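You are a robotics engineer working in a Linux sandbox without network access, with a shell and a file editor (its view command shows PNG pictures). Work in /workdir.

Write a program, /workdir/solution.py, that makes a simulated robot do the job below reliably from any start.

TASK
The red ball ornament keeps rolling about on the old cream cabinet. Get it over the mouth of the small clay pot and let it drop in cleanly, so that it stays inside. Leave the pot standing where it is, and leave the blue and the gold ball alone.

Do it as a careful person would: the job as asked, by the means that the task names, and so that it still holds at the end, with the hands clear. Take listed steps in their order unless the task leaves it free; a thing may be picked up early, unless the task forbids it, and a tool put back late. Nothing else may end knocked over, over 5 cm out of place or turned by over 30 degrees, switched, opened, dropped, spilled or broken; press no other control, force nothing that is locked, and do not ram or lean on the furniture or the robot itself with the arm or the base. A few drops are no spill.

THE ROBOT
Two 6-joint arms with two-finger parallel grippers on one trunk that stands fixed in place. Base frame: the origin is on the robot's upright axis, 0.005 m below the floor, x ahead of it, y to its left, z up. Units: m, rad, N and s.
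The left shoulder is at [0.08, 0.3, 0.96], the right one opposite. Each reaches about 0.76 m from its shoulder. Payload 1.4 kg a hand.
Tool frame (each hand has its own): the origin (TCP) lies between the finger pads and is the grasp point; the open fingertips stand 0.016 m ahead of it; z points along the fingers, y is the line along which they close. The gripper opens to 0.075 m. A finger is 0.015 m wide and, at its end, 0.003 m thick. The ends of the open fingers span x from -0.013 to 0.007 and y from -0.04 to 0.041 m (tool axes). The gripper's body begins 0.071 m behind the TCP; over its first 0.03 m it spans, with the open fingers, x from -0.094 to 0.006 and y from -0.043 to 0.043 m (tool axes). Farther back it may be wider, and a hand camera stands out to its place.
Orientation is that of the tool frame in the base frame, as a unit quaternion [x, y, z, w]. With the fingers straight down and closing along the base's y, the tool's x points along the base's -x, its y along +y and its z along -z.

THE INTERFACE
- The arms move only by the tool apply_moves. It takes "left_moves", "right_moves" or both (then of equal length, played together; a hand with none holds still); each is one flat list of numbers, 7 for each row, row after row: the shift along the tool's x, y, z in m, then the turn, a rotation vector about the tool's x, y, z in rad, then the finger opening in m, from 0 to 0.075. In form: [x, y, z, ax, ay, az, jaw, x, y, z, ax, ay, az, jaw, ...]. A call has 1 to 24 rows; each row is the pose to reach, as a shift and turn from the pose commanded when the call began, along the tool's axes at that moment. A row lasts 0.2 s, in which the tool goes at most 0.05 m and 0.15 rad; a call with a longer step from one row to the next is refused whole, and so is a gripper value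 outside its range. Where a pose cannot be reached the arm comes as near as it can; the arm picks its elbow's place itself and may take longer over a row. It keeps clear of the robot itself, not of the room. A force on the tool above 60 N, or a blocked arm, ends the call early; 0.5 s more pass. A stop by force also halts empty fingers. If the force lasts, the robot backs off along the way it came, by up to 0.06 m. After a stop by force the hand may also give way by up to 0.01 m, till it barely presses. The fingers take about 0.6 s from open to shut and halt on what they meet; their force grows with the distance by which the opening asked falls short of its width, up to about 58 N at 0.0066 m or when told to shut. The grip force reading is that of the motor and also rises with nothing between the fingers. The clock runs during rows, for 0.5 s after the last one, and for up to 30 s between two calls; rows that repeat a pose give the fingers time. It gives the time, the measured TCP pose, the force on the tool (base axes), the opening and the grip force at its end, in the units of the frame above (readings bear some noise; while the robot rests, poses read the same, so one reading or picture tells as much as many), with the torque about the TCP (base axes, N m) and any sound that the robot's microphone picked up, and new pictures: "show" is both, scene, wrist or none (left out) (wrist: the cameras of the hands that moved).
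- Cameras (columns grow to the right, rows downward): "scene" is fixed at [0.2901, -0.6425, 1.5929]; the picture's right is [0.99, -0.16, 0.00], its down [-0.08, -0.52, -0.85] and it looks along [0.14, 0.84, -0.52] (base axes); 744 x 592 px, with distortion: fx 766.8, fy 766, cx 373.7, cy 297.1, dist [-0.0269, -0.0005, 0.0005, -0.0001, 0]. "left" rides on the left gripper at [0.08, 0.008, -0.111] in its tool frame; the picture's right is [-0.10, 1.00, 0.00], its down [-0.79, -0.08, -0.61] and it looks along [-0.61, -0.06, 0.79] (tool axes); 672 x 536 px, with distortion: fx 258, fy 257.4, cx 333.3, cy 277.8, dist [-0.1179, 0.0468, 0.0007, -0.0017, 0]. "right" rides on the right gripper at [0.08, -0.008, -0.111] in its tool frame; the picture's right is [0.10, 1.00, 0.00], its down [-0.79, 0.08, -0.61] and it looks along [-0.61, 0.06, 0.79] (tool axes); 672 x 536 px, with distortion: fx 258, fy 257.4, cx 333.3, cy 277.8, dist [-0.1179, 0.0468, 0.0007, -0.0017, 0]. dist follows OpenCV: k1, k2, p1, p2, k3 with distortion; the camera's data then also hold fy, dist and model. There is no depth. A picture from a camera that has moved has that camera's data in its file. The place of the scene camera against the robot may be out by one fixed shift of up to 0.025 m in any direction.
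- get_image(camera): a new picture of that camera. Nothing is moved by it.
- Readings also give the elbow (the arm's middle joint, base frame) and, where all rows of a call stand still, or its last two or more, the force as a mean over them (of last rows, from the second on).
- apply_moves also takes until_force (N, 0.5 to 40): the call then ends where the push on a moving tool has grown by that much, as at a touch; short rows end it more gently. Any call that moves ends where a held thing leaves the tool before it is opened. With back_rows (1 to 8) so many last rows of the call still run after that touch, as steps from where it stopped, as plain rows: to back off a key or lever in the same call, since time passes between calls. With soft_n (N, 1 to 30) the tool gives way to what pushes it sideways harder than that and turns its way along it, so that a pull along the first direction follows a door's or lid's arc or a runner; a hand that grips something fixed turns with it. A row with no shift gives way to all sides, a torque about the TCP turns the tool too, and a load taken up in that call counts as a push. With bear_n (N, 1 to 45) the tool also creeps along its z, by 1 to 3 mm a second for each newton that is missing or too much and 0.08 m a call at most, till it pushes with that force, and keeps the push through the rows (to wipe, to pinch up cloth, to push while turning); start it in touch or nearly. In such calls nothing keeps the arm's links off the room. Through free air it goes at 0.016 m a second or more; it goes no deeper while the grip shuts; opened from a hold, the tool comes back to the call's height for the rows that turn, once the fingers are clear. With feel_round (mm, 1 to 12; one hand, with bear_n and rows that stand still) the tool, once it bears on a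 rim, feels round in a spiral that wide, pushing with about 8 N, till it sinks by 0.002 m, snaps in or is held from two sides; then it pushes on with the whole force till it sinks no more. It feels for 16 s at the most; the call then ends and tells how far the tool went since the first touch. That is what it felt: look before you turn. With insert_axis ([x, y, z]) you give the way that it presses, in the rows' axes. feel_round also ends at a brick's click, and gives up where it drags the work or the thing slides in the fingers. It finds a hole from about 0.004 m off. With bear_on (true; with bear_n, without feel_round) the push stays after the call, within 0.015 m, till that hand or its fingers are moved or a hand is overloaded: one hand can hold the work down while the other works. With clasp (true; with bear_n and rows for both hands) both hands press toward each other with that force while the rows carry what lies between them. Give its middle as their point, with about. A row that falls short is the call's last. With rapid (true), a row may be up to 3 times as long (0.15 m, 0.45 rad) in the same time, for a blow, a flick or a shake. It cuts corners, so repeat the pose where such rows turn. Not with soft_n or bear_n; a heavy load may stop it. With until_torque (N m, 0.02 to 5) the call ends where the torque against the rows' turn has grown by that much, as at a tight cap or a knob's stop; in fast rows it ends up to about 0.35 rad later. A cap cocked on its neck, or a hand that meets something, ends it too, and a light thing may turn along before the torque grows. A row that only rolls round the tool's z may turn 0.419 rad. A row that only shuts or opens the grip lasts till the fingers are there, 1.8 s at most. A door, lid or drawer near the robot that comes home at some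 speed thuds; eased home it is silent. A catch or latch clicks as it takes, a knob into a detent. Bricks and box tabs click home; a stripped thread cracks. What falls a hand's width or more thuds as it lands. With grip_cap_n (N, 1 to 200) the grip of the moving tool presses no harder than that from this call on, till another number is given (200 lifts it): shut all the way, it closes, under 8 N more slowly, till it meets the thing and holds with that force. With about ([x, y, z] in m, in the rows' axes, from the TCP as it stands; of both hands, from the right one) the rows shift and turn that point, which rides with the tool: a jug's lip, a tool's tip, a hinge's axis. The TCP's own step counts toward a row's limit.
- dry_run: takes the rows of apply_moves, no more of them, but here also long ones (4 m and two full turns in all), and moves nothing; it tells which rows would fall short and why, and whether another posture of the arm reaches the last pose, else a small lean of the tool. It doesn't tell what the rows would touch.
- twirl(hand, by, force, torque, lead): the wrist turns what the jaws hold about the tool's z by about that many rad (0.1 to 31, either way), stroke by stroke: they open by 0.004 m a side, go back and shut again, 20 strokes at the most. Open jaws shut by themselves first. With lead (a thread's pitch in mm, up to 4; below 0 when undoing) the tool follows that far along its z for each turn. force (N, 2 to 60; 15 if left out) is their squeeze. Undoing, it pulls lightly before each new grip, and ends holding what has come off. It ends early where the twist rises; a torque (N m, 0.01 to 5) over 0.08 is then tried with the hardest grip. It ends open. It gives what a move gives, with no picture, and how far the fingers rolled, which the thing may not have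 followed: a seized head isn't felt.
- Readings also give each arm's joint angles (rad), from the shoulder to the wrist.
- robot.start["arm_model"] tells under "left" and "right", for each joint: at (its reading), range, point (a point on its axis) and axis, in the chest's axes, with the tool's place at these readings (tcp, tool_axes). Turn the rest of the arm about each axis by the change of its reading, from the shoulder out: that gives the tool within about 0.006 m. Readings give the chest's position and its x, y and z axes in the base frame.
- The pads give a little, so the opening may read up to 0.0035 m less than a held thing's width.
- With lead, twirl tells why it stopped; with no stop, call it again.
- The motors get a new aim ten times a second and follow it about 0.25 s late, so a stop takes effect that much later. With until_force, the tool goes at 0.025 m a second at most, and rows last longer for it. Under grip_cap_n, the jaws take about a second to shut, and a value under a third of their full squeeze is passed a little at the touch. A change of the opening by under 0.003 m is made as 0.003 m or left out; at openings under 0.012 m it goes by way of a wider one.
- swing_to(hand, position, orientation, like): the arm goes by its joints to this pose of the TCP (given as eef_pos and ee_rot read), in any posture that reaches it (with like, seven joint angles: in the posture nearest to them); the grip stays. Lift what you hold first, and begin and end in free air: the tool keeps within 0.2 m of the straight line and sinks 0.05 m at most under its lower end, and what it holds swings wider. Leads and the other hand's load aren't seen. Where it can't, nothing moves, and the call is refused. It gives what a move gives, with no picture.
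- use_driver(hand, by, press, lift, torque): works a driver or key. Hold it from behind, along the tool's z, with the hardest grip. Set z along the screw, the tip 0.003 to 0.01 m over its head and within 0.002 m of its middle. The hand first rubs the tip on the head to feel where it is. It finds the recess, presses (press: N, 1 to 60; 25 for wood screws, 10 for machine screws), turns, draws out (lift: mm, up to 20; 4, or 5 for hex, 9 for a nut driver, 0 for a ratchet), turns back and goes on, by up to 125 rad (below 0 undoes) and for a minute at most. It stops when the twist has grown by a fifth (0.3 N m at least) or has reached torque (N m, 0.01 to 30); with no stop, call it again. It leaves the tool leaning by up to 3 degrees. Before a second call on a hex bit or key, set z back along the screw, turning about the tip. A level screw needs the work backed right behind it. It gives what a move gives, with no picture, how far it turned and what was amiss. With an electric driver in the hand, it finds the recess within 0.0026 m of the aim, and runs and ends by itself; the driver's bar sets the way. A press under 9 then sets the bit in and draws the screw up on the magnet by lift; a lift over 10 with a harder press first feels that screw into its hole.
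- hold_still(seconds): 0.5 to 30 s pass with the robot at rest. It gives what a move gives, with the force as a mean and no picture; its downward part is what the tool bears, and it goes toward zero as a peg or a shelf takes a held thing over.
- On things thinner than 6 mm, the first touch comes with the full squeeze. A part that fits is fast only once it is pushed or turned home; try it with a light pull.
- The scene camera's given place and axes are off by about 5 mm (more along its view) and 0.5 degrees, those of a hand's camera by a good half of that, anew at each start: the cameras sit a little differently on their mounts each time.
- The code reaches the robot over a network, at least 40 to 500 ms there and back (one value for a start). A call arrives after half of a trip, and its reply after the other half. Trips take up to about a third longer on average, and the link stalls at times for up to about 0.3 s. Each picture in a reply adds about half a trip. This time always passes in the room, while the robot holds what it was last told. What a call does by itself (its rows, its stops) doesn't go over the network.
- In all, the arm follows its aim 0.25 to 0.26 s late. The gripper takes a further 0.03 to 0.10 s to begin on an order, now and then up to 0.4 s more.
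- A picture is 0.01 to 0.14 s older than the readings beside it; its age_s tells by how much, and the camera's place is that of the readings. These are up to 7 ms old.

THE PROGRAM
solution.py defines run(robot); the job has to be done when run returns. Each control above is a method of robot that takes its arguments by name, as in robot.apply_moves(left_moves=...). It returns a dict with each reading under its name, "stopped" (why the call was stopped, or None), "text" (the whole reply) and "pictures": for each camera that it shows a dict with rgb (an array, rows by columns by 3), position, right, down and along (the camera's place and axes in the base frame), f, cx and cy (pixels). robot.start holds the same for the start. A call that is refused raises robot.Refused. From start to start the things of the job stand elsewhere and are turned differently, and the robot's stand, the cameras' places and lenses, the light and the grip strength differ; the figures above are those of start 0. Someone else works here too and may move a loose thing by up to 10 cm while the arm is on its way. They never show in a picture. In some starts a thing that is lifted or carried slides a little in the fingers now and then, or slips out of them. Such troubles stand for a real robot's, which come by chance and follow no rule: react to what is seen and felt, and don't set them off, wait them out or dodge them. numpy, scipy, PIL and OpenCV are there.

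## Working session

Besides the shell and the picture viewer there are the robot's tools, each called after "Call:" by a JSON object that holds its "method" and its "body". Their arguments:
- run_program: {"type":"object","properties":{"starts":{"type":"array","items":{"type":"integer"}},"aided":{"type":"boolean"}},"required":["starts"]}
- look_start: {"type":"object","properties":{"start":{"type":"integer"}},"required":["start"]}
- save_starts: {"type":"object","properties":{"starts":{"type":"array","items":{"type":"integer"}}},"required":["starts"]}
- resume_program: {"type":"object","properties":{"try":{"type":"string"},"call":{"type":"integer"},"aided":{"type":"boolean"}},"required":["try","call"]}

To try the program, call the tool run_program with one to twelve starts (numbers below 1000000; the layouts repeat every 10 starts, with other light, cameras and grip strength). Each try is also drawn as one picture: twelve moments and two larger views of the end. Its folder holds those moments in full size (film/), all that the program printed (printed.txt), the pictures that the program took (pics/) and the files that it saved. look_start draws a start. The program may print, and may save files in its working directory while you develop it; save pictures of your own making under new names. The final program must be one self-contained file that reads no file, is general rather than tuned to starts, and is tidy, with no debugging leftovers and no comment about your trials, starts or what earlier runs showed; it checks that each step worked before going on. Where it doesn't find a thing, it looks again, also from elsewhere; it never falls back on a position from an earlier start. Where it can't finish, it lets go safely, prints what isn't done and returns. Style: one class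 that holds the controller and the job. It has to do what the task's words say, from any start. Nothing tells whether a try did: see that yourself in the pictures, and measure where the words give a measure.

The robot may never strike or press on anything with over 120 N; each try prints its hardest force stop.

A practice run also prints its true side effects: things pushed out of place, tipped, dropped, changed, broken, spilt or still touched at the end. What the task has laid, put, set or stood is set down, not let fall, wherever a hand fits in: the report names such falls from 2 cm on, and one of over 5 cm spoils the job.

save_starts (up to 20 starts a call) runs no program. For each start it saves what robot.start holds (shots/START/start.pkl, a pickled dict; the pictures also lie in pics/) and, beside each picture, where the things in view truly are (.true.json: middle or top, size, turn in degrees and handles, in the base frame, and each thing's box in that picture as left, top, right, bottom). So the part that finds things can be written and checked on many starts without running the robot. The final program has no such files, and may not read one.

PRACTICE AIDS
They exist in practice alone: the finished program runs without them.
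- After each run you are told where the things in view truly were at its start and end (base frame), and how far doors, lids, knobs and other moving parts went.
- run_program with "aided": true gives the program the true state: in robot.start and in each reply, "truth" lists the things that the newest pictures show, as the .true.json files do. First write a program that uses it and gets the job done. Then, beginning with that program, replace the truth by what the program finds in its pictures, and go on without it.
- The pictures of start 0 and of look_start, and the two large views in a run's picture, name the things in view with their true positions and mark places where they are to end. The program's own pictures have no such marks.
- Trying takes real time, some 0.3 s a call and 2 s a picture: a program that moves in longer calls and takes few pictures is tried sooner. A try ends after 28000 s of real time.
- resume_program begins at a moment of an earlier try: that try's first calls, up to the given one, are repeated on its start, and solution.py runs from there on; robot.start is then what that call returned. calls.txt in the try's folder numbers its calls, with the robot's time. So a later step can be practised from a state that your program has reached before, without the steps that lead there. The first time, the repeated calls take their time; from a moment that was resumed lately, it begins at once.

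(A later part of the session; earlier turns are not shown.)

Call:
{"method": "run_program", "body": {"starts": [501,502,503,506,511,513,516,504,523,526,507,505], "aided": true}}

```text
start 501: the program ran to its end; ended at 47 s after 21 calls; force stops 0; side effects: none; picture: runs/021_start501/film.png
truly, at the start (base frame, m): ball ornament middle [0.653, -0.117, 0.931], turned 30.0 degrees; clay pot middle [0.568, -0.289, 0.947], turned 134.0 degrees; old cabinet right drawer middle [0.561, -0.171, 0.756], slid to 0.0 (shut 0.0, open 0.38); old cabinet left drawer middle [0.578, 0.208, 0.756], slid to 0.0 (shut 0.0, open 0.38); ball ornament middle [0.549, 0.007, 0.931], turned 177.0 degrees; ball ornament middle [0.719, -0.224, 0.931], turned 177.0 degrees
truly, at the end (base frame, m): ball ornament middle [0.569, -0.291, 0.934], turned 22.0 degrees; clay pot middle [0.568, -0.289, 0.947], turned 134.0 degrees; old cabinet right drawer middle [0.561, -0.171, 0.756], slid to 0.0 (shut 0.0, open 0.38); old cabinet left drawer middle [0.578, 0.208, 0.756], slid to 0.0 (shut 0.0, open 0.38); ball ornament middle [0.549, 0.007, 0.931], turned 177.0 degrees
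truly, parts that move: old cabinet right drawer slides from 0 (shut) to 380 (open) mm: 0 at the start, 0 to 0 on the way, 0 at the end; old cabinet left drawer slides from 0 (shut) to 380 (open) mm: 0 at the start, 0 to 0 on the way, 0 at the end
Done: the red ball lies in the clay pot.

start 502: the program ran to its end; ended at 51 s after 23 calls; force stops 0; side effects: none; picture: runs/021_start502/film.png
truly, at the start (base frame, m): ball ornament middle [0.611, 0.13, 0.926], turned -45.0 degrees; clay pot middle [0.495, 0.127, 0.943], turned 10.0 degrees; ball ornament middle [0.535, 0.378, 0.926], turned 179.0 degrees; old cabinet left drawer middle [0.553, 0.21, 0.752], slid to 0.0 (shut 0.0, open 0.38); old cabinet right drawer middle [0.546, -0.169, 0.752], slid to 0.0 (shut 0.0, open 0.38); ball ornament middle [0.705, -0.217, 0.926], turned 179.0 degrees
truly, at the end (base frame, m): ball ornament middle [0.492, 0.13, 0.931], turned -5.0 degrees; clay pot middle [0.495, 0.128, 0.943], turned 10.0 degrees; ball ornament middle [0.535, 0.378, 0.926], turned 179.0 degrees; old cabinet left drawer middle [0.553, 0.21, 0.752], slid to 0.0 (shut 0.0, open 0.38); old cabinet right drawer middle [0.546, -0.169, 0.752], slid to 0.0 (shut 0.0, open 0.38); ball ornament middle [0.705, -0.217, 0.926], turned 179.0 degrees
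truly, parts that move: old cabinet left drawer slides from 0 (shut) to 380 (open) mm: 0 at the start, 0 to 0 on the way, 0 at the end; old cabinet right drawer slides from 0 (shut) to 380 (open) mm: 0 at the start, 0 to 0 on the way, 0 at the end
Done: the red ball lies in the clay pot.

start 503: the program ran to its end; ended at 52 s after 23 calls; force stops 0; side effects: none; picture: runs/021_start503/film.png
truly, at the start (base frame, m): ball ornament middle [0.649, -0.072, 0.936], turned 34.0 degrees; clay pot middle [0.623, -0.303, 0.951], turned -91.0 degrees; old cabinet left drawer middle [0.552, 0.234, 0.763], slid to 0.0 (shut 0.0, open 0.38); old cabinet right drawer middle [0.572, -0.145, 0.763], slid to 0.0 (shut 0.0, open 0.38); ball ornament middle [0.543, 0.027, 0.936], turned -177.0 degrees; ball ornament middle [0.734, -0.182, 0.936], turned -177.0 degrees
truly, at the end (base frame, m): ball ornament middle [0.621, -0.303, 0.937], turned 95.0 degrees; clay pot middle [0.623, -0.303, 0.951], turned -92.0 degrees; old cabinet left drawer middle [0.552, 0.234, 0.763], slid to 0.0 (shut 0.0, open 0.38); ball ornament middle [0.543, 0.027, 0.936], turned -177.0 degrees; old cabinet right drawer middle [0.572, -0.145, 0.763], slid to 0.0 (shut 0.0, open 0.38)
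truly, parts that move: old cabinet left drawer slides from 0 (shut) to 380 (open) mm: 0 at the start, 0 to 0 on the way, 0 at the end; old cabinet right drawer slides from 0 (shut) to 380 (open) mm: 0 at the start, 0 to 0 on the way, 0 at the end
Done: the red ball lies in the clay pot.

start 506: the program ran to its end; ended at 57 s after 23 calls; force stops 0; side effects: none; picture: runs/021_start506/film.png
truly, at the start (base frame, m): ball ornament middle [0.643, 0.045, 0.94], turned -69.0 degrees; clay pot middle [0.543, -0.152, 0.957], turned -58.0 degrees; old cabinet left drawer middle [0.6, 0.279, 0.766], slid to 0.0 (shut 0.0, open 0.38); ball ornament middle [0.596, 0.145, 0.94], turned -173.0 degrees; old cabinet right drawer middle [0.646, -0.098, 0.766], slid to 0.0 (shut 0.0, open 0.38)
truly, at the end (base frame, m): ball ornament middle [0.549, -0.151, 0.944], turned 165.0 degrees; clay pot middle [0.543, -0.152, 0.957], turned -58.0 degrees; ball ornament middle [0.596, 0.145, 0.94], turned -173.0 degrees; old cabinet left drawer middle [0.6, 0.279, 0.766], slid to 0.0 (shut 0.0, open 0.38)
truly, parts that move: old cabinet left drawer slides from 0 (shut) to 380 (open) mm: 0 at the start, 0 to 0 on the way, 0 at the end; old cabinet right drawer slides from 0 (shut) to 380 (open) mm: 0 at the start, 0 to 0 on the way, 0 at the end
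Done: the red ball lies in the clay pot.

start 511: the program ran to its end; ended at 53 s after 27 calls; force stops 0; side effects: none; picture: runs/021_start511/film.png
truly, at the start (base frame, m): ball ornament middle [0.653, -0.117, 0.931], turned 30.0 degrees; clay pot middle [0.568, -0.289, 0.947], turned 134.0 degrees; old cabinet right drawer middle [0.561, -0.171, 0.756], slid to 0.0 (shut 0.0, open 0.38); old cabinet left drawer middle [0.578, 0.208, 0.756], slid to 0.0 (shut 0.0, open 0.38); ball ornament middle [0.549, 0.007, 0.931], turned 177.0 degrees; ball ornament middle [0.719, -0.224, 0.931], turned 177.0 degrees
truly, at the end (base frame, m): ball ornament middle [0.567, -0.291, 0.936], turned 16.0 degrees; clay pot middle [0.568, -0.289, 0.947], turned 134.0 degrees; old cabinet right drawer middle [0.561, -0.171, 0.756], slid to 0.0 (shut 0.0, open 0.38); old cabinet left drawer middle [0.578, 0.208, 0.756], slid to 0.0 (shut 0.0, open 0.38); ball ornament middle [0.549, 0.007, 0.931], turned 177.0 degrees
truly, parts that move: old cabinet right drawer slides from 0 (shut) to 380 (open) mm: 0 at the start, 0 to 0 on the way, 0 at the end; old cabinet left drawer slides from 0 (shut) to 380 (open) mm: 0 at the start, 0 to 0 on the way, 0 at the end
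Done: the red ball lies in the clay pot.

start 513: the program ran to its end; ended at 98 s after 47 calls; force stops 0; side effects: none; picture: runs/021_start513/film.png
truly, at the start (base frame, m): ball ornament middle [0.649, -0.072, 0.936], turned 34.0 degrees; clay pot middle [0.623, -0.303, 0.951], turned -91.0 degrees; old cabinet left drawer middle [0.552, 0.234, 0.763], slid to 0.0 (shut 0.0, open 0.38); old cabinet right drawer middle [0.572, -0.145, 0.763], slid to 0.0 (shut 0.0, open 0.38); ball ornament middle [0.543, 0.027, 0.936], turned -177.0 degrees; ball ornament middle [0.734, -0.182, 0.936], turned -177.0 degrees
truly, at the end (base frame, m): ball ornament middle [0.623, -0.303, 0.934], turned -102.0 degrees; clay pot middle [0.623, -0.303, 0.951], turned -92.0 degrees; old cabinet left drawer middle [0.552, 0.234, 0.763], slid to 0.0 (shut 0.0, open 0.38); ball ornament middle [0.543, 0.027, 0.936], turned -177.0 degrees; old cabinet right drawer middle [0.572, -0.145, 0.763], slid to 0.0 (shut 0.0, open 0.38)
truly, parts that move: old cabinet left drawer slides from 0 (shut) to 380 (open) mm: 0 at the start, 0 to 0 on the way, 0 at the end; old cabinet right drawer slides from 0 (shut) to 380 (open) mm: 0 at the start, 0 to 0 on the way, 0 at the end
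Done: the red ball lies in the clay pot.

start 516: the program ran to its end; ended at 59 s after 23 calls; force stops 0; side effects: none; picture: runs/021_start516/film.png
truly, at the start (base frame, m): ball ornament middle [0.643, 0.045, 0.94], turned -69.0 degrees; clay pot middle [0.543, -0.152, 0.957], turned -58.0 degrees; old cabinet left drawer middle [0.6, 0.279, 0.766], slid to 0.0 (shut 0.0, open 0.38); ball ornament middle [0.596, 0.145, 0.94], turned -173.0 degrees; old cabinet right drawer middle [0.646, -0.098, 0.766], slid to 0.0 (shut 0.0, open 0.38)
truly, at the end (base frame, m): ball ornament middle [0.542, -0.145, 0.946], turned -157.0 degrees; clay pot middle [0.543, -0.152, 0.957], turned -58.0 degrees; ball ornament middle [0.596, 0.145, 0.94], turned -173.0 degrees; old cabinet left drawer middle [0.6, 0.279, 0.766], slid to 0.0 (shut 0.0, open 0.38)
truly, parts that move: old cabinet left drawer slides from 0 (shut) to 380 (open) mm: 0 at the start, 0 to 0 on the way, 0 at the end; old cabinet right drawer slides from 0 (shut) to 380 (open) mm: 0 at the start, 0 to 0 on the way, 0 at the end
Done: the red ball lies in the clay pot.

start 504: the program ran to its end; ended at 57 s after 22 calls; force stops 0; side effects: none; picture: runs/021_start504/film.png
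truly, at the start (base frame, m): ball ornament middle [0.521, -0.157, 0.923], turned -24.0 degrees; clay pot middle [0.632, -0.221, 0.939], turned -80.0 degrees; old cabinet left drawer middle [0.627, 0.187, 0.749], slid to 0.0 (shut 0.0, open 0.38); old cabinet right drawer middle [0.608, -0.192, 0.749], slid to 0.0 (shut 0.0, open 0.38); ball ornament middle [0.596, -0.033, 0.923], turned 177.0 degrees
truly, at the end (base frame, m): ball ornament middle [0.631, -0.22, 0.926], turned -59.0 degrees; clay pot middle [0.632, -0.221, 0.939], turned -80.0 degrees; old cabinet left drawer middle [0.627, 0.187, 0.749], slid to 0.0 (shut 0.0, open 0.38); old cabinet right drawer middle [0.608, -0.192, 0.749], slid to 0.0 (shut 0.0, open 0.38); ball ornament middle [0.596, -0.033, 0.923], turned 177.0 degrees
truly, parts that move: old cabinet left drawer slides from 0 (shut) to 380 (open) mm: 0 at the start, 0 to 0 on the way, 0 at the end; old cabinet right drawer slides from 0 (shut) to 380 (open) mm: 0 at the start, 0 to 0 on the way, 0 at the end
Done: the red ball lies in the clay pot.

start 523: the program ran to its end; ended at 50 s after 21 calls; force stops 0; side effects: none; picture: runs/021_start523/film.png
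truly, at the start (base frame, m): ball ornament middle [0.649, -0.072, 0.936], turned 34.0 degrees; clay pot middle [0.623, -0.303, 0.951], turned -91.0 degrees; old cabinet left drawer middle [0.552, 0.234, 0.763], slid to 0.0 (shut 0.0, open 0.38); old cabinet right drawer middle [0.572, -0.145, 0.763], slid to 0.0 (shut 0.0, open 0.38); ball ornament middle [0.543, 0.027, 0.936], turned -177.0 degrees; ball ornament middle [0.734, -0.182, 0.936], turned -177.0 degrees
truly, at the end (base frame, m): ball ornament middle [0.623, -0.301, 0.939], turned 31.0 degrees; clay pot middle [0.623, -0.303, 0.951], turned -91.0 degrees; old cabinet left drawer middle [0.552, 0.234, 0.763], slid to 0.0 (shut 0.0, open 0.38); ball ornament middle [0.543, 0.027, 0.936], turned -177.0 degrees; old cabinet right drawer middle [0.572, -0.145, 0.763], slid to 0.0 (shut 0.0, open 0.38)
truly, parts that move: old cabinet left drawer slides from 0 (shut) to 380 (open) mm: 0 at the start, 0 to 0 on the way, 0 at the end; old cabinet right drawer slides from 0 (shut) to 380 (open) mm: 0 at the start, 0 to 0 on the way, 0 at the end
Done: the red ball lies in the clay pot.

start 526: the program ran to its end; ended at 70 s after 28 calls; force stops 0; side effects: none; picture: runs/021_start526/film.png
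truly, at the start (base frame, m): ball ornament middle [0.643, 0.045, 0.94], turned -69.0 degrees; clay pot middle [0.543, -0.152, 0.957], turned -58.0 degrees; old cabinet left drawer middle [0.6, 0.279, 0.766], slid to 0.0 (shut 0.0, open 0.38); ball ornament middle [0.596, 0.145, 0.94], turned -173.0 degrees; old cabinet right drawer middle [0.646, -0.098, 0.766], slid to 0.0 (shut 0.0, open 0.38)
truly, at the end (base frame, m): ball ornament middle [0.542, -0.148, 0.943], turned -151.0 degrees; clay pot middle [0.543, -0.152, 0.957], turned -58.0 degrees; ball ornament middle [0.596, 0.145, 0.94], turned -173.0 degrees; old cabinet left drawer middle [0.6, 0.279, 0.766], slid to 0.0 (shut 0.0, open 0.38)
truly, parts that move: old cabinet left drawer slides from 0 (shut) to 380 (open) mm: 0 at the start, 0 to 0 on the way, 0 at the end; old cabinet right drawer slides from 0 (shut) to 380 (open) mm: 0 at the start, 0 to 0 on the way, 0 at the end
Done: the red ball lies in the clay pot.

start 507: the program ran to its end; ended at 50 s after 23 calls; force stops 0; side effects: none; picture: runs/021_start507/film.png
truly, at the start (base frame, m): ball ornament middle [0.516, 0.046, 0.921], turned 136.0 degrees; clay pot middle [0.498, -0.096, 0.936], turned -26.0 degrees; old cabinet right drawer middle [0.538, -0.149, 0.747], slid to 0.0 (shut 0.0, open 0.38); old cabinet left drawer middle [0.58, 0.228, 0.747], slid to 0.0 (shut 0.0, open 0.38); ball ornament middle [0.618, 0.199, 0.921], turned 174.0 degrees; ball ornament middle [0.691, -0.212, 0.921], turned 174.0 degrees
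truly, at the end (base frame, m): ball ornament middle [0.502, -0.091, 0.924], turned 60.0 degrees; clay pot middle [0.498, -0.096, 0.936], turned -26.0 degrees; old cabinet right drawer middle [0.538, -0.149, 0.747], slid to 0.0 (shut 0.0, open 0.38); ball ornament middle [0.618, 0.199, 0.921], turned 174.0 degrees; old cabinet left drawer middle [0.58, 0.228, 0.747], slid to 0.0 (shut 0.0, open 0.38); ball ornament middle [0.691, -0.212, 0.921], turned 174.0 degrees
truly, parts that move: old cabinet right drawer slides from 0 (shut) to 380 (open) mm: 0 at the start, 0 to 0 on the way, 0 at the end; old cabinet left drawer slides from 0 (shut) to 380 (open) mm: 0 at the start, 0 to 0 on the way, 0 at the end
Done: the red ball lies in the clay pot.

start 505: the program ran to its end; ended at 50 s after 22 calls; force stops 0; side effects: none; picture: runs/021_start505/film.png
truly, at the start (base frame, m): ball ornament middle [0.503, 0.183, 0.932], turned -175.0 degrees; clay pot middle [0.684, -0.004, 0.948], turned 138.0 degrees; ball ornament middle [0.517, 0.272, 0.932], turned -173.0 degrees; old cabinet left drawer middle [0.601, 0.307, 0.759], slid to 0.0 (shut 0.0, open 0.38); old cabinet right drawer middle [0.644, -0.07, 0.759], slid to 0.0 (shut 0.0, open 0.38)
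truly, at the end (base frame, m): ball ornament middle [0.683, -0.003, 0.936], turned -142.0 degrees; clay pot middle [0.683, -0.003, 0.948], turned 138.0 degrees; ball ornament middle [0.517, 0.272, 0.932], turned -173.0 degrees; old cabinet left drawer middle [0.601, 0.307, 0.759], slid to 0.0 (shut 0.0, open 0.38)
truly, parts that move: old cabinet left drawer slides from 0 (shut) to 380 (open) mm: 0 at the start, 0 to 0 on the way, 0 at the end; old cabinet right drawer slides from 0 (shut) to 380 (open) mm: 0 at the start, 0 to 0 on the way, 0 at the end
Done: the red ball lies in the clay pot.
```

```bash
cd /workdir && python dev/events.py runs/021_*
```

```text
021_start501 #17 rel[1, -1, 29] | held [-4, 0, 3] [-2, 0, 0] 
021_start502 #19 rel[3, -3, 25] | held [-4, 0, 6] [-2, 0, 3] 
021_start503 #19 rel[3, 0, 27] | held [-2, 0, 2] [0, 0, 0] 
021_start504 #18 rel[0, -1, 25] | held [-2, 0, 5] [-2, 0, 6] 
021_start505 #17 rel[1, 0, 20] #17 pot[-1, 1, 0] | held [-3, 0, 2] [-2, 0, 1] 
021_start506 #18 rel[3, -3, 30] #18 thud | held [-1, 0, 0] [0, 0, -1] 
021_start507 #19 rel[1, -3, 26] | held [-3, 0, 3] [-2, 0, 2] 
021_start511 #5 red[-83, 0, 0] #23 rel[4, -1, 27] | held [-4, 0, 2] [-5, 0, 2] 
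021_start513 #5 red[85, 40, -7] #26 rel[34, 218, -69] #43 rel[-1, 1, 21] | held [10, 0, 7] [-3, 0, 1] sits_well#18
021_start516 #18 rel[4, -4, 21] | held [-5, 0, 1] [-5, 0, 0] 
021_start523 #17 rel[2, -1, 29] #17 thud | held [-1, 0, 5] [-1, 0, 4] 
021_start526 #5 red[-53, -24, -1] #22 rel[7, -4, 23] | held [-6, 0, 0] [-5, 0, -1] travel#24 travel#24 travel#24 shows_ball_in_pot#25
```

```bash
cd /workdir && wc -l core.py && sed -n 1,520p core.py
```

```text
1002 core.py
"""Drop the red ball ornament into the clay pot.

The balls and the pot are found by colour, and their outlines are fitted to the
edges in the pictures. A Kalman filter joins these sightings into the places and
sizes of the things, the height of the cabinet top and the error of each camera
and hand. The hand is steered by its own camera onto the ball and over the pot.
"""
import itertools
from collections import namedtuple

import cv2
import numpy as np
from scipy.optimize import least_squares
from scipy.spatial.transform import Rotation

UP = np.array([0.0, 0.0, 1.0])
SIDE = {"left": 1, "right": -1}
OTHER = {"left": "right", "right": "left"}
BYSTANDERS = ("pot", "blue", "gold")
THINGS = (*BYSTANDERS, "red")

# Shapes at size 1; the real sizes and the height of the top are measured.
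BALL_RADIUS = 0.027
BALL_OUTLINE = 0.975 * BALL_RADIUS  # without the pale rim of the gloss
HANGER = 0.015
POT_PROFILE = np.array([[0.0321, 0.0], [0.0449, 0.071], [0.0486, 0.071], [0.0495, 0.0929]])
POT_RADIUS, POT_HEIGHT = POT_PROFILE[-1]
POT_WALL = 0.0065

# The space in front of the robot that is searched, and the part of it in which the hand moves freely.
SEARCH_X, SEARCH_Y = (0.33, 1.0), (-0.48, 0.58)
SEARCH_HEIGHT, SEARCH_SPREAD = 0.9, 0.03
FREE_AHEAD, FREE_ASIDE = 0.68, 0.4

OPEN = 0.075
GRIP_FORCE = 10
STAND_OFF = 0.085
CLEAR_SIGHT = 0.015  # by which a line to the ball's middle has to pass other things for all of it to show
SAG = 0.015  # by which a rising hand trails its command
# The ball's middle in tool axes: amid the pads, nearer their tips where room is scarce,
# and at their edge to draw it nearer where it is hardly in reach.
FULL_GRIP = np.array([-0.004, 0.0, 0.003])
TIP_GRIP = np.array([-0.001, 0.0, 0.008])
EDGE_GRIP = np.array([0.012, 0.0, 0.005])
GRIP_TOLERANCE = np.array([0.0045, 0.0035, 0.005])

# The hand in tool axes. A finger's back as points: x, y from the pad, z. The rest as spheres: x, y, z, radius.
FINGER = np.array([
    [x, thickness, z] for z, edge, thickness in (
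        (0.016, -0.01, 0.003), (0.0, -0.018, 0.005), (-0.014, -0.029, 0.008), (-0.028, -0.042, 0.0145),
        (-0.042, -0.057, 0.02), (-0.055, -0.092, 0.025), (-0.069, -0.092, 0.025))
    for x in np.linspace(edge, 0.007, 2 + int(-edge / 0.025))])
BODY = np.array(
    [[x, y, -0.085, 0.014] for x in (-0.008, -0.044, -0.08) for y in (-0.032, 0.0, 0.032)]
    + [[-0.044, 0.0, z, 0.032] for z in (-0.12, -0.16)]
    + [[x, 0.006, -0.121, 0.007] for x in np.arange(0.0, 0.07, 0.011)]
    + [[0.087, 0.009, -0.12, 0.017]])
# Outline of an open finger as the hand's camera sees it: x, y, z and the way out along y.
FINGER_EDGE = np.array([
    [0.006, 0.0408, 0.012, 1], [0.006, 0.0422, 0.004, 1], [0.006, 0.0437, -0.004, 1],
    [0.006, 0.0452, -0.012, 1], [0.006, 0.0486, -0.02, 1], [0.006, 0.0519, -0.028, 1],
    [-0.011, 0.0384, 0.012, -1], [-0.0162, 0.0381, 0.004, -1], [-0.0214, 0.038, -0.004, -1],
    [-0.0266, 0.038, -0.012, -1], [-0.0318, 0.038, -0.02, -1], [-0.037, 0.0381, -0.028, -1]])

# Poses of the left hand (the right one mirrors them): x, y, height over the top, heading, tilt.
PARKED = (0.27, 0.3, 0.04, 0.0, 0.0)
RAISED = (0.29, 0.3, 0.15, 0.0, 0.33)
LOOKOUTS = ((0.36, 0.2, 0.255, -0.35, 0.66), (0.46, 0.3, 0.26, -0.05, 0.8), (0.45, 0.1, 0.26, -0.5, 0.85))

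# A way to bring a point of the hand to a target: the tool axes and the direction from which it comes.
Approach = namedtuple("Approach", "cost fits point axes out")


def unit(v):
    return v / np.maximum(np.linalg.norm(v, axis=-1, keepdims=True), 1e-12)


def dot(a, b):
    return np.sum(a * b, axis=-1)


def ramp(v, zero, one):
    return np.clip((v - zero) / (one - zero), 0, 1)


def grid(*axes):
    return np.stack(np.meshgrid(*axes), -1).reshape(-1, len(axes))


def turned(vector):
    return Rotation.from_rotvec(vector).as_matrix()


def turn_between(a, b):
    return Rotation.from_matrix(a.T @ b).as_rotvec()


def attitude(heading, tilt, roll=0.0):
    """Tool axes with the fingers leaning from straight down toward a heading."""
    angles = np.stack(np.broadcast_arrays(heading, np.pi - tilt, roll), -1)
    return Rotation.from_euler("ZYZ", angles).as_matrix()


def interpolate(poses, step):
    """Positions and axes in even steps along a chain of poses, without the first."""
    positions, axes = [], []
    for (p0, r0), (p1, r1) in zip(poses, poses[1:]):
        turn = turn_between(r0, r1)
        count = 1 + int(max(np.linalg.norm(p1 - p0) / step, np.linalg.norm(turn) / 0.1))
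        part = np.arange(1, count + 1)[:, None] / count
        positions.append(p0 + part * (p1 - p0))
        axes.append(r0 @ turned(part * turn))
    return np.concatenate(positions), np.concatenate(axes)


def project(picture, points):
    """Pixels of points in camera axes; what is not ahead lands far outside the picture."""
    depth = np.maximum(points[..., 2], 0.4 * np.linalg.norm(points[..., :2], axis=-1) + 1e-9)
    x, y = points[..., 0] / depth, points[..., 1] / depth
    k1, k2, p1, p2, k3 = picture.get("dist", np.zeros(5))
    q = np.minimum(x * x + y * y, 3.5)
    gain = 1 + q * (k1 + q * (k2 + q * k3))
    u = picture["f"] * (x * gain + 2 * p1 * x * y + p2 * (q + 2 * x * x)) + picture["cx"]
    v = picture.get("fy", picture["f"]) * (y * gain + p1 * (q + 2 * y * y) + 2 * p2 * x * y) + picture["cy"]
    return np.stack([u, v], -1)


def sample(image, pixels):
    """Image values at a table of pixels; NaN outside the picture."""
    pixels = pixels.astype(np.float32)
    return cv2.remap(image, pixels[..., 0], pixels[..., 1], cv2.INTER_LINEAR, borderValue=(np.nan,) * 3)


def consensus(error, slope, slack):
    """The step that brings most of a linear fit's errors within the slack; the last two always count."""
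    chosen = np.random.default_rng(0).random((200, len(error))) < 8 / len(error)
    chosen[:, -2:] = True
    steps = -np.linalg.pinv(chosen[..., None] * slope) @ error
    steps[0] = 0
    return steps[np.minimum(np.abs(error + steps @ slope.T), 2 * slack).sum(1).argmin()]


class BallIntoPot:
    """The controller and the job."""

    def __init__(self, robot):
        self.robot = robot
        self.now = dict(robot.start)
        self.arm = {hand: self.measure_arm(hand) for hand in SIDE}
        self.command = {hand: self.reading(hand) for hand in SIDE}
        self.jaw = dict.fromkeys(SIDE, OPEN)
        self.mount = {hand: np.zeros(3) for hand in SIDE}
        self.finger_views = {hand: [] for hand in SIDE}
        self.pictures = {}
        self.white = {}
        self.known = set()
        self.seen = set()
        self.hand = "left"
        self.held = None  # the ball's middle in tool axes while it is in the hand
        self.snags = []  # closing directions in which a finger has met the ball's hanger
        self.start_filter()
        for camera, picture in robot.start["pictures"].items():
            self.keep_picture(camera, picture)

    # ---- The estimate of where everything is

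    def start_filter(self):
        """State: the top's height; x, y and size of each thing; shift and turn of each camera."""
        parts = {"top": ([SEARCH_HEIGHT], [SEARCH_SPREAD]), "scene": ([0] * 6, [0.015] * 3 + [0.008] * 3)}
        parts.update({hand: ([0] * 6, [0.007] * 3 + [0.05] * 3) for hand in SIDE})
        parts.update({thing: ([np.mean(SEARCH_X), 0, 1], [0.5, 0.5, 0.015]) for thing in THINGS})
        self.slot, mean, spread = {}, [], []
        for name, (values, spreads) in parts.items():
            self.slot[name] = len(mean) + np.arange(len(values))
            mean += values
            spread += spreads
        self.state = np.array(mean, float)
        self.covariance = np.diag(np.square(spread))
        sizes = [self.slot[thing][2] for thing in THINGS]
        self.covariance[np.ix_(sizes, sizes)] += 0.04 ** 2

    def loosen(self, slots, spread):
        self.covariance[slots, slots] += np.square(spread)

    @property
    def top(self):
        return self.state[0]

    def size(self, thing):
        return self.state[self.slot[thing][2]]

    def place(self, thing, state=None):
        """The middle of a ball, or of the pot's mouth."""
        state = self.state if state is None else state
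        x, y, size = state[self.slot[thing]]
        return np.array([x, y, state[0] + size * (POT_HEIGHT if thing == "pot" else BALL_RADIUS)])

    def reading(self, hand):
        return np.array(self.now[hand + "_eef_pos"]), Rotation.from_quat(self.now[hand + "_ee_rot"]).as_matrix()

    def corrected(self, name, position, axes, state=None):
        """The real pose that goes with a pose as it is read."""
        error = (self.state if state is None else state)[self.slot[name]]
        return position + error[:3], axes @ turned(error[3:])

    def as_read(self, hand, position, axes):
        error = self.state[self.slot[hand]]
        return position - error[:3], axes @ turned(-error[3:])

    def pose(self, hand):
        return self.corrected(hand, *self.reading(hand))

    def eye(self, camera, state=None):
        """Place and axes of a camera when it took its newest picture."""
        picture = self.pictures[camera]
        position, axes = self.corrected(camera, *picture["carrier"], state)
        return position + axes @ (picture["offset"] + self.mount.get(camera, 0)), axes @ picture["axes"]

    def fuse(self, camera, thing, fit, moved):
        """Take a sighting into the estimate, unless it contradicts it."""
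        def miss(state):
            position, axes = self.eye(camera, state)
            centre = (self.place(thing, state) - position) @ axes / state[self.slot[thing][2]]
            return np.r_[centre, fit["lean"] @ axes[2]] - fit["pose"]

        covariance, state = self.covariance.copy(), self.state
        if moved:
            covariance[self.slot[thing][:2], self.slot[thing][:2]] += 0.3 ** 2
        for _ in range(3):
            error = miss(state)
            slope = np.array([miss(state + step) - error for step in 1e-5 * np.eye(len(state))]).T / 1e-5
            surprise = -error - slope @ (self.state - state)
            weight = np.linalg.inv(slope @ covariance @ slope.T + fit["noise"])
            gain = covariance @ slope.T @ weight
            state = self.state + gain @ surprise
        if surprise @ weight @ surprise > 20:
            return False
        keep = np.eye(len(state)) - gain @ slope
        self.state, self.covariance = state, keep @ covariance @ keep.T + gain @ fit["noise"] @ gain.T
        return True

    # ---- Seeing

    def keep_picture(self, camera, picture):
        """Store a picture with the pose of what carries the camera, and its place on that."""
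        position = np.array(picture["position"])
        axes = np.array([picture["right"], picture["down"], picture["along"]]).T
        if camera in self.pictures:
            offset, view = self.pictures[camera]["offset"], self.pictures[camera]["axes"]
        else:
            origin, frame = self.reading(camera) if camera in SIDE else (position, axes)
            offset, view = (position - origin) @ frame, frame.T @ axes
        frame = axes @ view.T
        self.pictures[camera] = dict(
            picture, carrier=(position - frame @ offset, frame), offset=offset, axes=view,
            smooth=cv2.GaussianBlur(np.asarray(picture["rgb"], np.float32), (0, 0), 0.8))

    def fit_mount(self, hand):
        """Find how the camera sits on the hand from the outline of the open fingers."""
        picture, views = self.pictures[hand], self.finger_views[hand]
        views.append(np.log(picture["smooth"].mean(2) + 8))
        light = np.mean(views, 0)
        edge = np.vstack([FINGER_EDGE, FINGER_EDGE * [1, -1, 1, -1]])
        best = np.zeros(3)
        for step, width in ((0.002, 3), (0.0005, 1.5)):
            shifts = best + step * grid(*[np.arange(-6, 7)] * 3)
            pixels = project(picture, (edge[:, :3] - picture["offset"] - shifts[:, None]) @ picture["axes"])
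            out = edge[:, 3:] * [width, 0]
            contrast = np.tanh(2 * (sample(light, pixels + out) - sample(light, pixels - out))).mean(1)
            best = shifts[np.argmax(np.nan_to_num(contrast) - 200 * dot(shifts, shifts))]
        self.mount[hand] = best

    def sort_colours(self, camera):
        """How well each pixel matches each thing, with the cabinet top as white."""
        picture = self.pictures[camera]
        red, green, blue = np.log(picture["smooth"] + 8).transpose(2, 0, 1)
        tones = np.dstack([red - green, green - blue, green])
        position, axes = self.eye(camera)
        spots = grid(np.arange(0.4, 0.85, 0.015), np.arange(-0.35, 0.4, 0.015), [self.top])
        top = sample(tones, project(picture, (spots - position) @ axes)[None])[0]
        top = top[np.abs(top[:, 0]) < 0.2]
        if len(top) > 20:
            self.white[camera] = np.median(top[top[:, 2] >= np.median(top[:, 2])], 0)
        white = self.white.get(camera, (0.0, 0.1))
        warm, yellow = tones[..., 0] - white[0], tones[..., 1] - white[1]
        gold = ramp(yellow - 1.3 * warm, 0.15, 0.4) * ramp(warm, 0.04, 0.12)
        picture["warm"] = warm
        picture["match"] = {
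            "red": ramp(warm, 0.55, 1.05) * ramp(warm - 0.45 * yellow, 0.1, 0.4),
            "blue": ramp(-warm - yellow, 0.4, 0.7) * ramp(-yellow, 0.1, 0.2),
            "pot": ramp(warm, 0.1, 0.22) * ramp(warm, 1.25, 0.95) * (1 - gold),
            "gold": gold}

    @staticmethod
    def outline(thing, centres, up):
        """Points round the outline of a thing of size 1 at each centre, in camera axes."""
        centres = centres[:, None]
        if thing != "pot":
            across = unit(np.cross(centres, up))
            over = unit(np.cross(centres, across))
            radius = BALL_OUTLINE / np.sqrt(np.maximum(1 - BALL_OUTLINE ** 2 / dot(centres, centres), 0.1))
            angle = np.linspace(0, 2 * np.pi, 40, endpoint=False)[:, None]
            return centres + radius[..., None] * (np.cos(angle) * across + np.sin(angle) * over)
        high = -centres @ up
        level = -centres - high[..., None] * up
        toward = unit(level)

        def grazing(low, upper):
            radius = low[0] + (high + POT_HEIGHT - low[1]) * (upper[0] - low[0]) / (upper[1] - low[1])
            return np.arccos(np.clip(radius / np.linalg.norm(level, axis=-1), -1, 0.99))

        foot, neck, collar, rim = POT_PROFILE
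        body_angle, collar_angle = grazing(foot, neck), grazing(collar, rim)
        side = np.vstack([np.linspace(foot, neck, 11)[1:9], np.linspace(collar, rim, 5)[1:4]])
        side_angle = np.hstack([body_angle.repeat(8, 1), collar_angle.repeat(3, 1)])
        part = np.linspace(0.02, 0.98, 20)
        rim_angle = collar_angle + 2 * part * (np.pi * (high > 0) - collar_angle)
        angle = np.hstack([body_angle * np.linspace(-0.95, 0.95, 12), side_angle, rim_angle, -side_angle[:, ::-1]])
        profile = np.vstack([[foot] * 12, side, [rim] * 20, side[::-1]])
        outward = np.cos(angle)[..., None] * toward + np.sin(angle)[..., None] * np.cross(up, toward)
        return centres + profile[:, :1] * outward + (profile[:, 1:] - POT_HEIGHT) * up

    def colour_score(self, picture, thing, centres, up):
        """High where the thing's colour fills its outline and ends there; what is out of view counts little."""
        ring = project(picture, self.outline(thing, centres, up)[:, ::2])
        middle = np.clip(ring, 0, picture["warm"].shape[::-1]).mean(1, keepdims=True)
        core, inside, outside = (
            sample(picture["match"][thing], middle + k * (ring - middle)) for k in (0.45, 0.85, 1.2))
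        score = (core + inside) / 2 - 0.8 * inside * outside
        return np.average(np.nan_to_num(score, nan=0.3), axis=1, weights=np.where(np.isnan(score), 0.2, 1))

    def find(self, camera, thing, expected, places, step):
        """Fit the thing where it is expected or at the best of other places (base frame); None if it is at none."""
        picture = self.pictures[camera]
        position, axes = self.eye(camera)
        centres, up = (places - position) @ axes, axes[2]
        middles = project(picture, centres - (thing == "pot") * 0.3 * POT_HEIGHT * up)
        likely = sample(cv2.blur(picture["match"][thing], (7, 7)), middles[None])[0] > 0.25
        centres = centres[likely & (np.linalg.norm(centres, axis=1) > 0.07)]
        if not len(centres):
            return None
        centres = centres[np.argsort(-self.colour_score(picture, thing, centres, up))[:8]]
        for part in (0.6, 0.4, 0.2):
            near = centres[:, None] + part * step * grid(*[[-1, 0, 1]] * 3)
            scores = self.colour_score(picture, thing, near.reshape(-1, 3), up).reshape(len(near), -1)
            centres = near[np.arange(len(near)), scores.argmax(1)]
        if scores.max() < 0.4:
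            return None
        seeds = centres[scores.max(1).argmax()], (expected - position) @ axes / self.size(thing)
        fits = [self.fit_edges(camera, thing, seed) for seed in seeds]
        return max(filter(None, fits), key=lambda fit: fit["support"], default=None)

    @staticmethod
    def edges_near(picture, thing, ring, reach):
        """Across each point of an outline, the sharpest edge at which the thing's colour ends."""
        along = unit(np.roll(ring, -1, 0) - np.roll(ring, 1, 0))
        normal = along[:, ::-1] * [1, -1]
        normal *= np.sign(np.sum(normal * (ring - ring.mean(0))))
        offsets = np.arange(-reach - 4, reach + 4.1, 0.5)
        lines = ring[:, None] + offsets[:, None] * normal[:, None]
        match, colour = sample(picture["match"][thing], lines), sample(picture["smooth"], lines)
        warm = sample(picture["warm"], lines)
        if thing == "red":
            match += ramp(warm, 0.1, 0.5)
        elif thing == "blue":
            match += ramp(warm, -0.02, -0.2)
        elif thing == "pot":
            behind = np.clip(np.nan_to_num(warm[:, -6:].mean(1, keepdims=True)), 0.05, 0.25)
            match = np.minimum(match, ramp(warm - behind, 0.03, 0.13))
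        fall = (match[:, :-16] + match[:, 4:-12] - match[:, 12:-4] - match[:, 16:]) / 2
        ends = np.nan_to_num(ramp(fall, 0.15, 0.5))
        sharp = np.nan_to_num(np.linalg.norm(colour[:, 9:-7] - colour[:, 7:-9], axis=2))
        rows, best = np.arange(len(ring)), (sharp * ends)[:, 1:-1].argmax(1) + 1
        before, peak, after = (sharp[rows, best + k] for k in (-1, 0, 1))
        found = (ends[rows, best] > 0.5) & (peak >= np.maximum(before, after)) & (peak > 3)
        offset = offsets[8:-8][best] + 0.25 * (before - after) / np.minimum(before - 2 * peak + after, -1e-6)
        return found, ring + offset[:, None] * normal, normal

    def fit_edges(self, camera, thing, centre):
        """The centre and lean (camera axes, size 1) that put the outline on the picture's edges."""
        picture, (position, axes) = self.pictures[camera], self.eye(camera)
        up = axes[2]
        across = unit(np.cross(up, centre))
        lean = np.array([across, np.cross(up, across)])

        def ring(pose):
            return project(picture, self.outline(thing, pose[None, :3], unit(up + pose[3:] @ lean))[0])

        def hidden(pose):
            rim = position + self.size(thing) * self.outline(thing, pose[None, :3], up)[0] @ axes.T
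            return thing == "red" and self.sight_line(position, rim) < 0.002

        def misses(pose):
            return np.r_[dot(ring(pose) - points, normals)[found], 5 * pose[3:]]

        def slopes(pose):
            error = misses(pose)
            return error, np.array([misses(pose + step) - error for step in 1e-6 * np.eye(5)]).T / 1e-6

        pose = np.r_[centre, 0, 0]
        pixels = picture["f"] * (POT_RADIUS if thing == "pot" else BALL_RADIUS) / np.linalg.norm(centre)
        for reach in (int(0.25 * pixels) + 2, int(0.1 * pixels) + 2, 3):
            found, points, normals = self.edges_near(picture, thing, ring(pose), reach)
            found[hidden(pose)] = False
            if found.sum() < 12:
                return None
            slack = max(0.5, 0.012 * pixels, reach / 8)
            pose += consensus(*slopes(pose), slack)
            pose = least_squares(misses, pose, loss="cauchy", f_scale=slack, max_nfev=15,
                                 x_scale=[0.001] * 3 + [0.02] * 2).x
        error, slope = slopes(pose)
        close = np.r_[np.abs(error[:-2]) < 2 * slack, True, True]
        cut_off = np.sum(np.isnan(sample(picture["warm"], ring(pose)[None])) | hidden(pose))
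        support = (close.sum() - 2) / (len(found) - 0.6 * cut_off)
        score = self.colour_score(picture, thing, pose[None, :3], unit(up + pose[3:] @ lean))[0]
        needed = 0.45 if thing == "pot" else 0.35
        if support < needed or score < 0.45:
            return None
        noise = (1.2 / support) ** 2 * np.linalg.inv(slope[close].T @ slope[close] + np.eye(5))
        noise += np.diag([0.0005] * 3 + [0.01] * 2) ** 2
        noise[:3, :3] += 0.01 ** 2 * np.outer(pose[:3], pose[:3])
        if thing == "pot" and np.trace(noise[:3, :3]) > 0.045 ** 2 * dot(pose[:3], pose[:3]):
            return None
        return {"pose": pose, "lean": lean, "noise": noise, "support": support,
                "sure": support > needed + 0.2 and score > 0.6}

    def search_places(self, thing, everywhere):
        place = self.place(thing)
        spread = 0.015 if self.known else SEARCH_SPREAD
        places = grid(np.arange(*SEARCH_X, 0.015), np.arange(*SEARCH_Y, 0.015), place[2] + spread * np.arange(-1, 2))
        return places if everywhere else places[np.linalg.norm(places - place, axis=1) < 0.14]

    def see(self, camera, picture, everywhere=False):
        """Update the estimate from a new picture."""
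        self.keep_picture(camera, picture)
        if camera in SIDE and self.now[camera + "_finger_gap"] > OPEN - 0.001 and len(self.finger_views[camera]) < 4:
            self.fit_mount(camera)
        self.sort_colours(camera)
        self.loosen(self.slot["red"][:2], 0.01)
        self.loosen(self.slot["pot"][:2], 0.001)
        fits = {}
        for thing in THINGS:
            if (everywhere or thing in self.known) and (thing != "red" or self.held is None):
                fit = self.find(camera, thing, self.place(thing), self.search_places(thing, everywhere), 0.015)
                if fit:
                    fits[thing] = fit
        for thing in sorted(fits, key=lambda name: (name == "red", -fits[name]["support"])):
            fit = fits[thing]
            may_move = fit["sure"] or thing == "red"
            if self.fuse(camera, thing, fit, False) or (may_move and self.fuse(camera, thing, fit, True)):
                self.known.add(thing)
                self.seen.add(thing)
        if self.held is not None and camera == self.hand:
            self.see_held_ball()

    def see_held_ball(self):
        position, axes = self.pose(self.hand)
        span = np.arange(-0.04, 0.041, 0.01)
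        fit = self.find(self.hand, "red", position + axes @ self.held, position + grid(span, [0], span) @ axes.T, 0.01)
        if fit and fit["sure"]:
            picture = self.pictures[self.hand]
            held = picture["offset"] + self.mount[self.hand] + picture["axes"] @ fit["pose"][:3] * self.size("red")
            if np.linalg.norm(held) < 0.05:
                self.held = held
                self.seen.add("red")

    def look(self, *cameras, everywhere=False):
        self.seen = set()
        for camera in cameras:
            self.see(camera, self.robot.get_image(camera=camera)["pictures"][camera], everywhere)

    def shows_ball_in_pot(self, camera):
        """Whether the newest picture has the ball's red where it would lie, seen through the mouth."""
        picture = self.pictures[camera]
        position, axes = self.eye(camera)
        mouth, size = self.place("pot"), self.size("pot")

        def area(points):
            pixels = project(picture, points)
            return cv2.fillPoly(np.zeros(picture["warm"].shape, np.uint8), [np.int32(pixels)], 1) > 0

        angle = np.linspace(0, 2 * np.pi, 24)
        rim = mouth + size * (POT_RADIUS - POT_WALL) * np.c_[np.cos(angle), np.sin(angle), 0 * angle]
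        ball = mouth + (BALL_RADIUS * self.size("red") - size * (POT_HEIGHT - POT_WALL)) * UP
        opening = area((rim - position) @ axes)
        disc = area(self.outline("red", ((ball - position) @ axes)[None], axes[2])[0])
        inside, wall = picture["warm"][opening & disc], picture["warm"][opening & ~disc]
        if min(len(inside), len(wall)) < 60:
            return False
        return np.percentile(inside, 70) > max(1.1, np.median(wall) + 0.65)

    # ---- Reach and clearance

    def measure_arm(self, hand):
        """Link lengths and joint ranges from the robot's own model."""
        model, chest = self.now["arm_model"][hand], np.array(self.now["chest position"])
        foot, shoulder, _, elbow, knuckle, swing, roll = np.array(model["point"]) + chest
        axes, tcp = np.array(model["tool_axes"]).T, np.array(model["tcp"]) + chest
        wrist = roll + axes[:, 2] * dot(swing - roll, axes[:, 2])
        joints = [1, 3, 4, 5, 6]
        arm = {"base": np.r_[foot[:2], shoulder[2]], "offset": np.linalg.norm((shoulder - foot)[:2]),
               "links": np.linalg.norm(np.diff([shoulder, elbow, knuckle, wrist], axis=0), axis=1),
               "wrist": (wrist - tcp) @ axes}
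        zero = np.array(model["at"])[joints] - self.posture(arm, tcp[None], axes[None])[0][0]
        arm["range"] = np.array(model["range"])[joints] - zero[:, None]
        return arm

    @staticmethod
    def posture(arm, positions, axes):
        """For tool poses: the joint angles, the reach to spare and points on the wrist and forearm."""
        upper, fore, last = arm["links"]
        wrist = positions + axes @ arm["wrist"]
        out = unit((wrist - arm["base"]) * [1, 1, 0])
        side = np.cross(UP, out)
        swing = np.clip(dot(axes[:, :, 2], side), -1, 1)
        link = unit(axes[:, :, 2] - swing[:, None] * side)
        knuckle, shoulder = wrist - last * link, arm["base"] + arm["offset"] * out
        far, high = dot(knuckle - shoulder, out), (knuckle - shoulder)[:, 2]
        span = np.hypot(far, high)
        bend = np.arccos(np.clip((span ** 2 - upper ** 2 - fore ** 2) / (2 * upper * fore), -1, 1))
```

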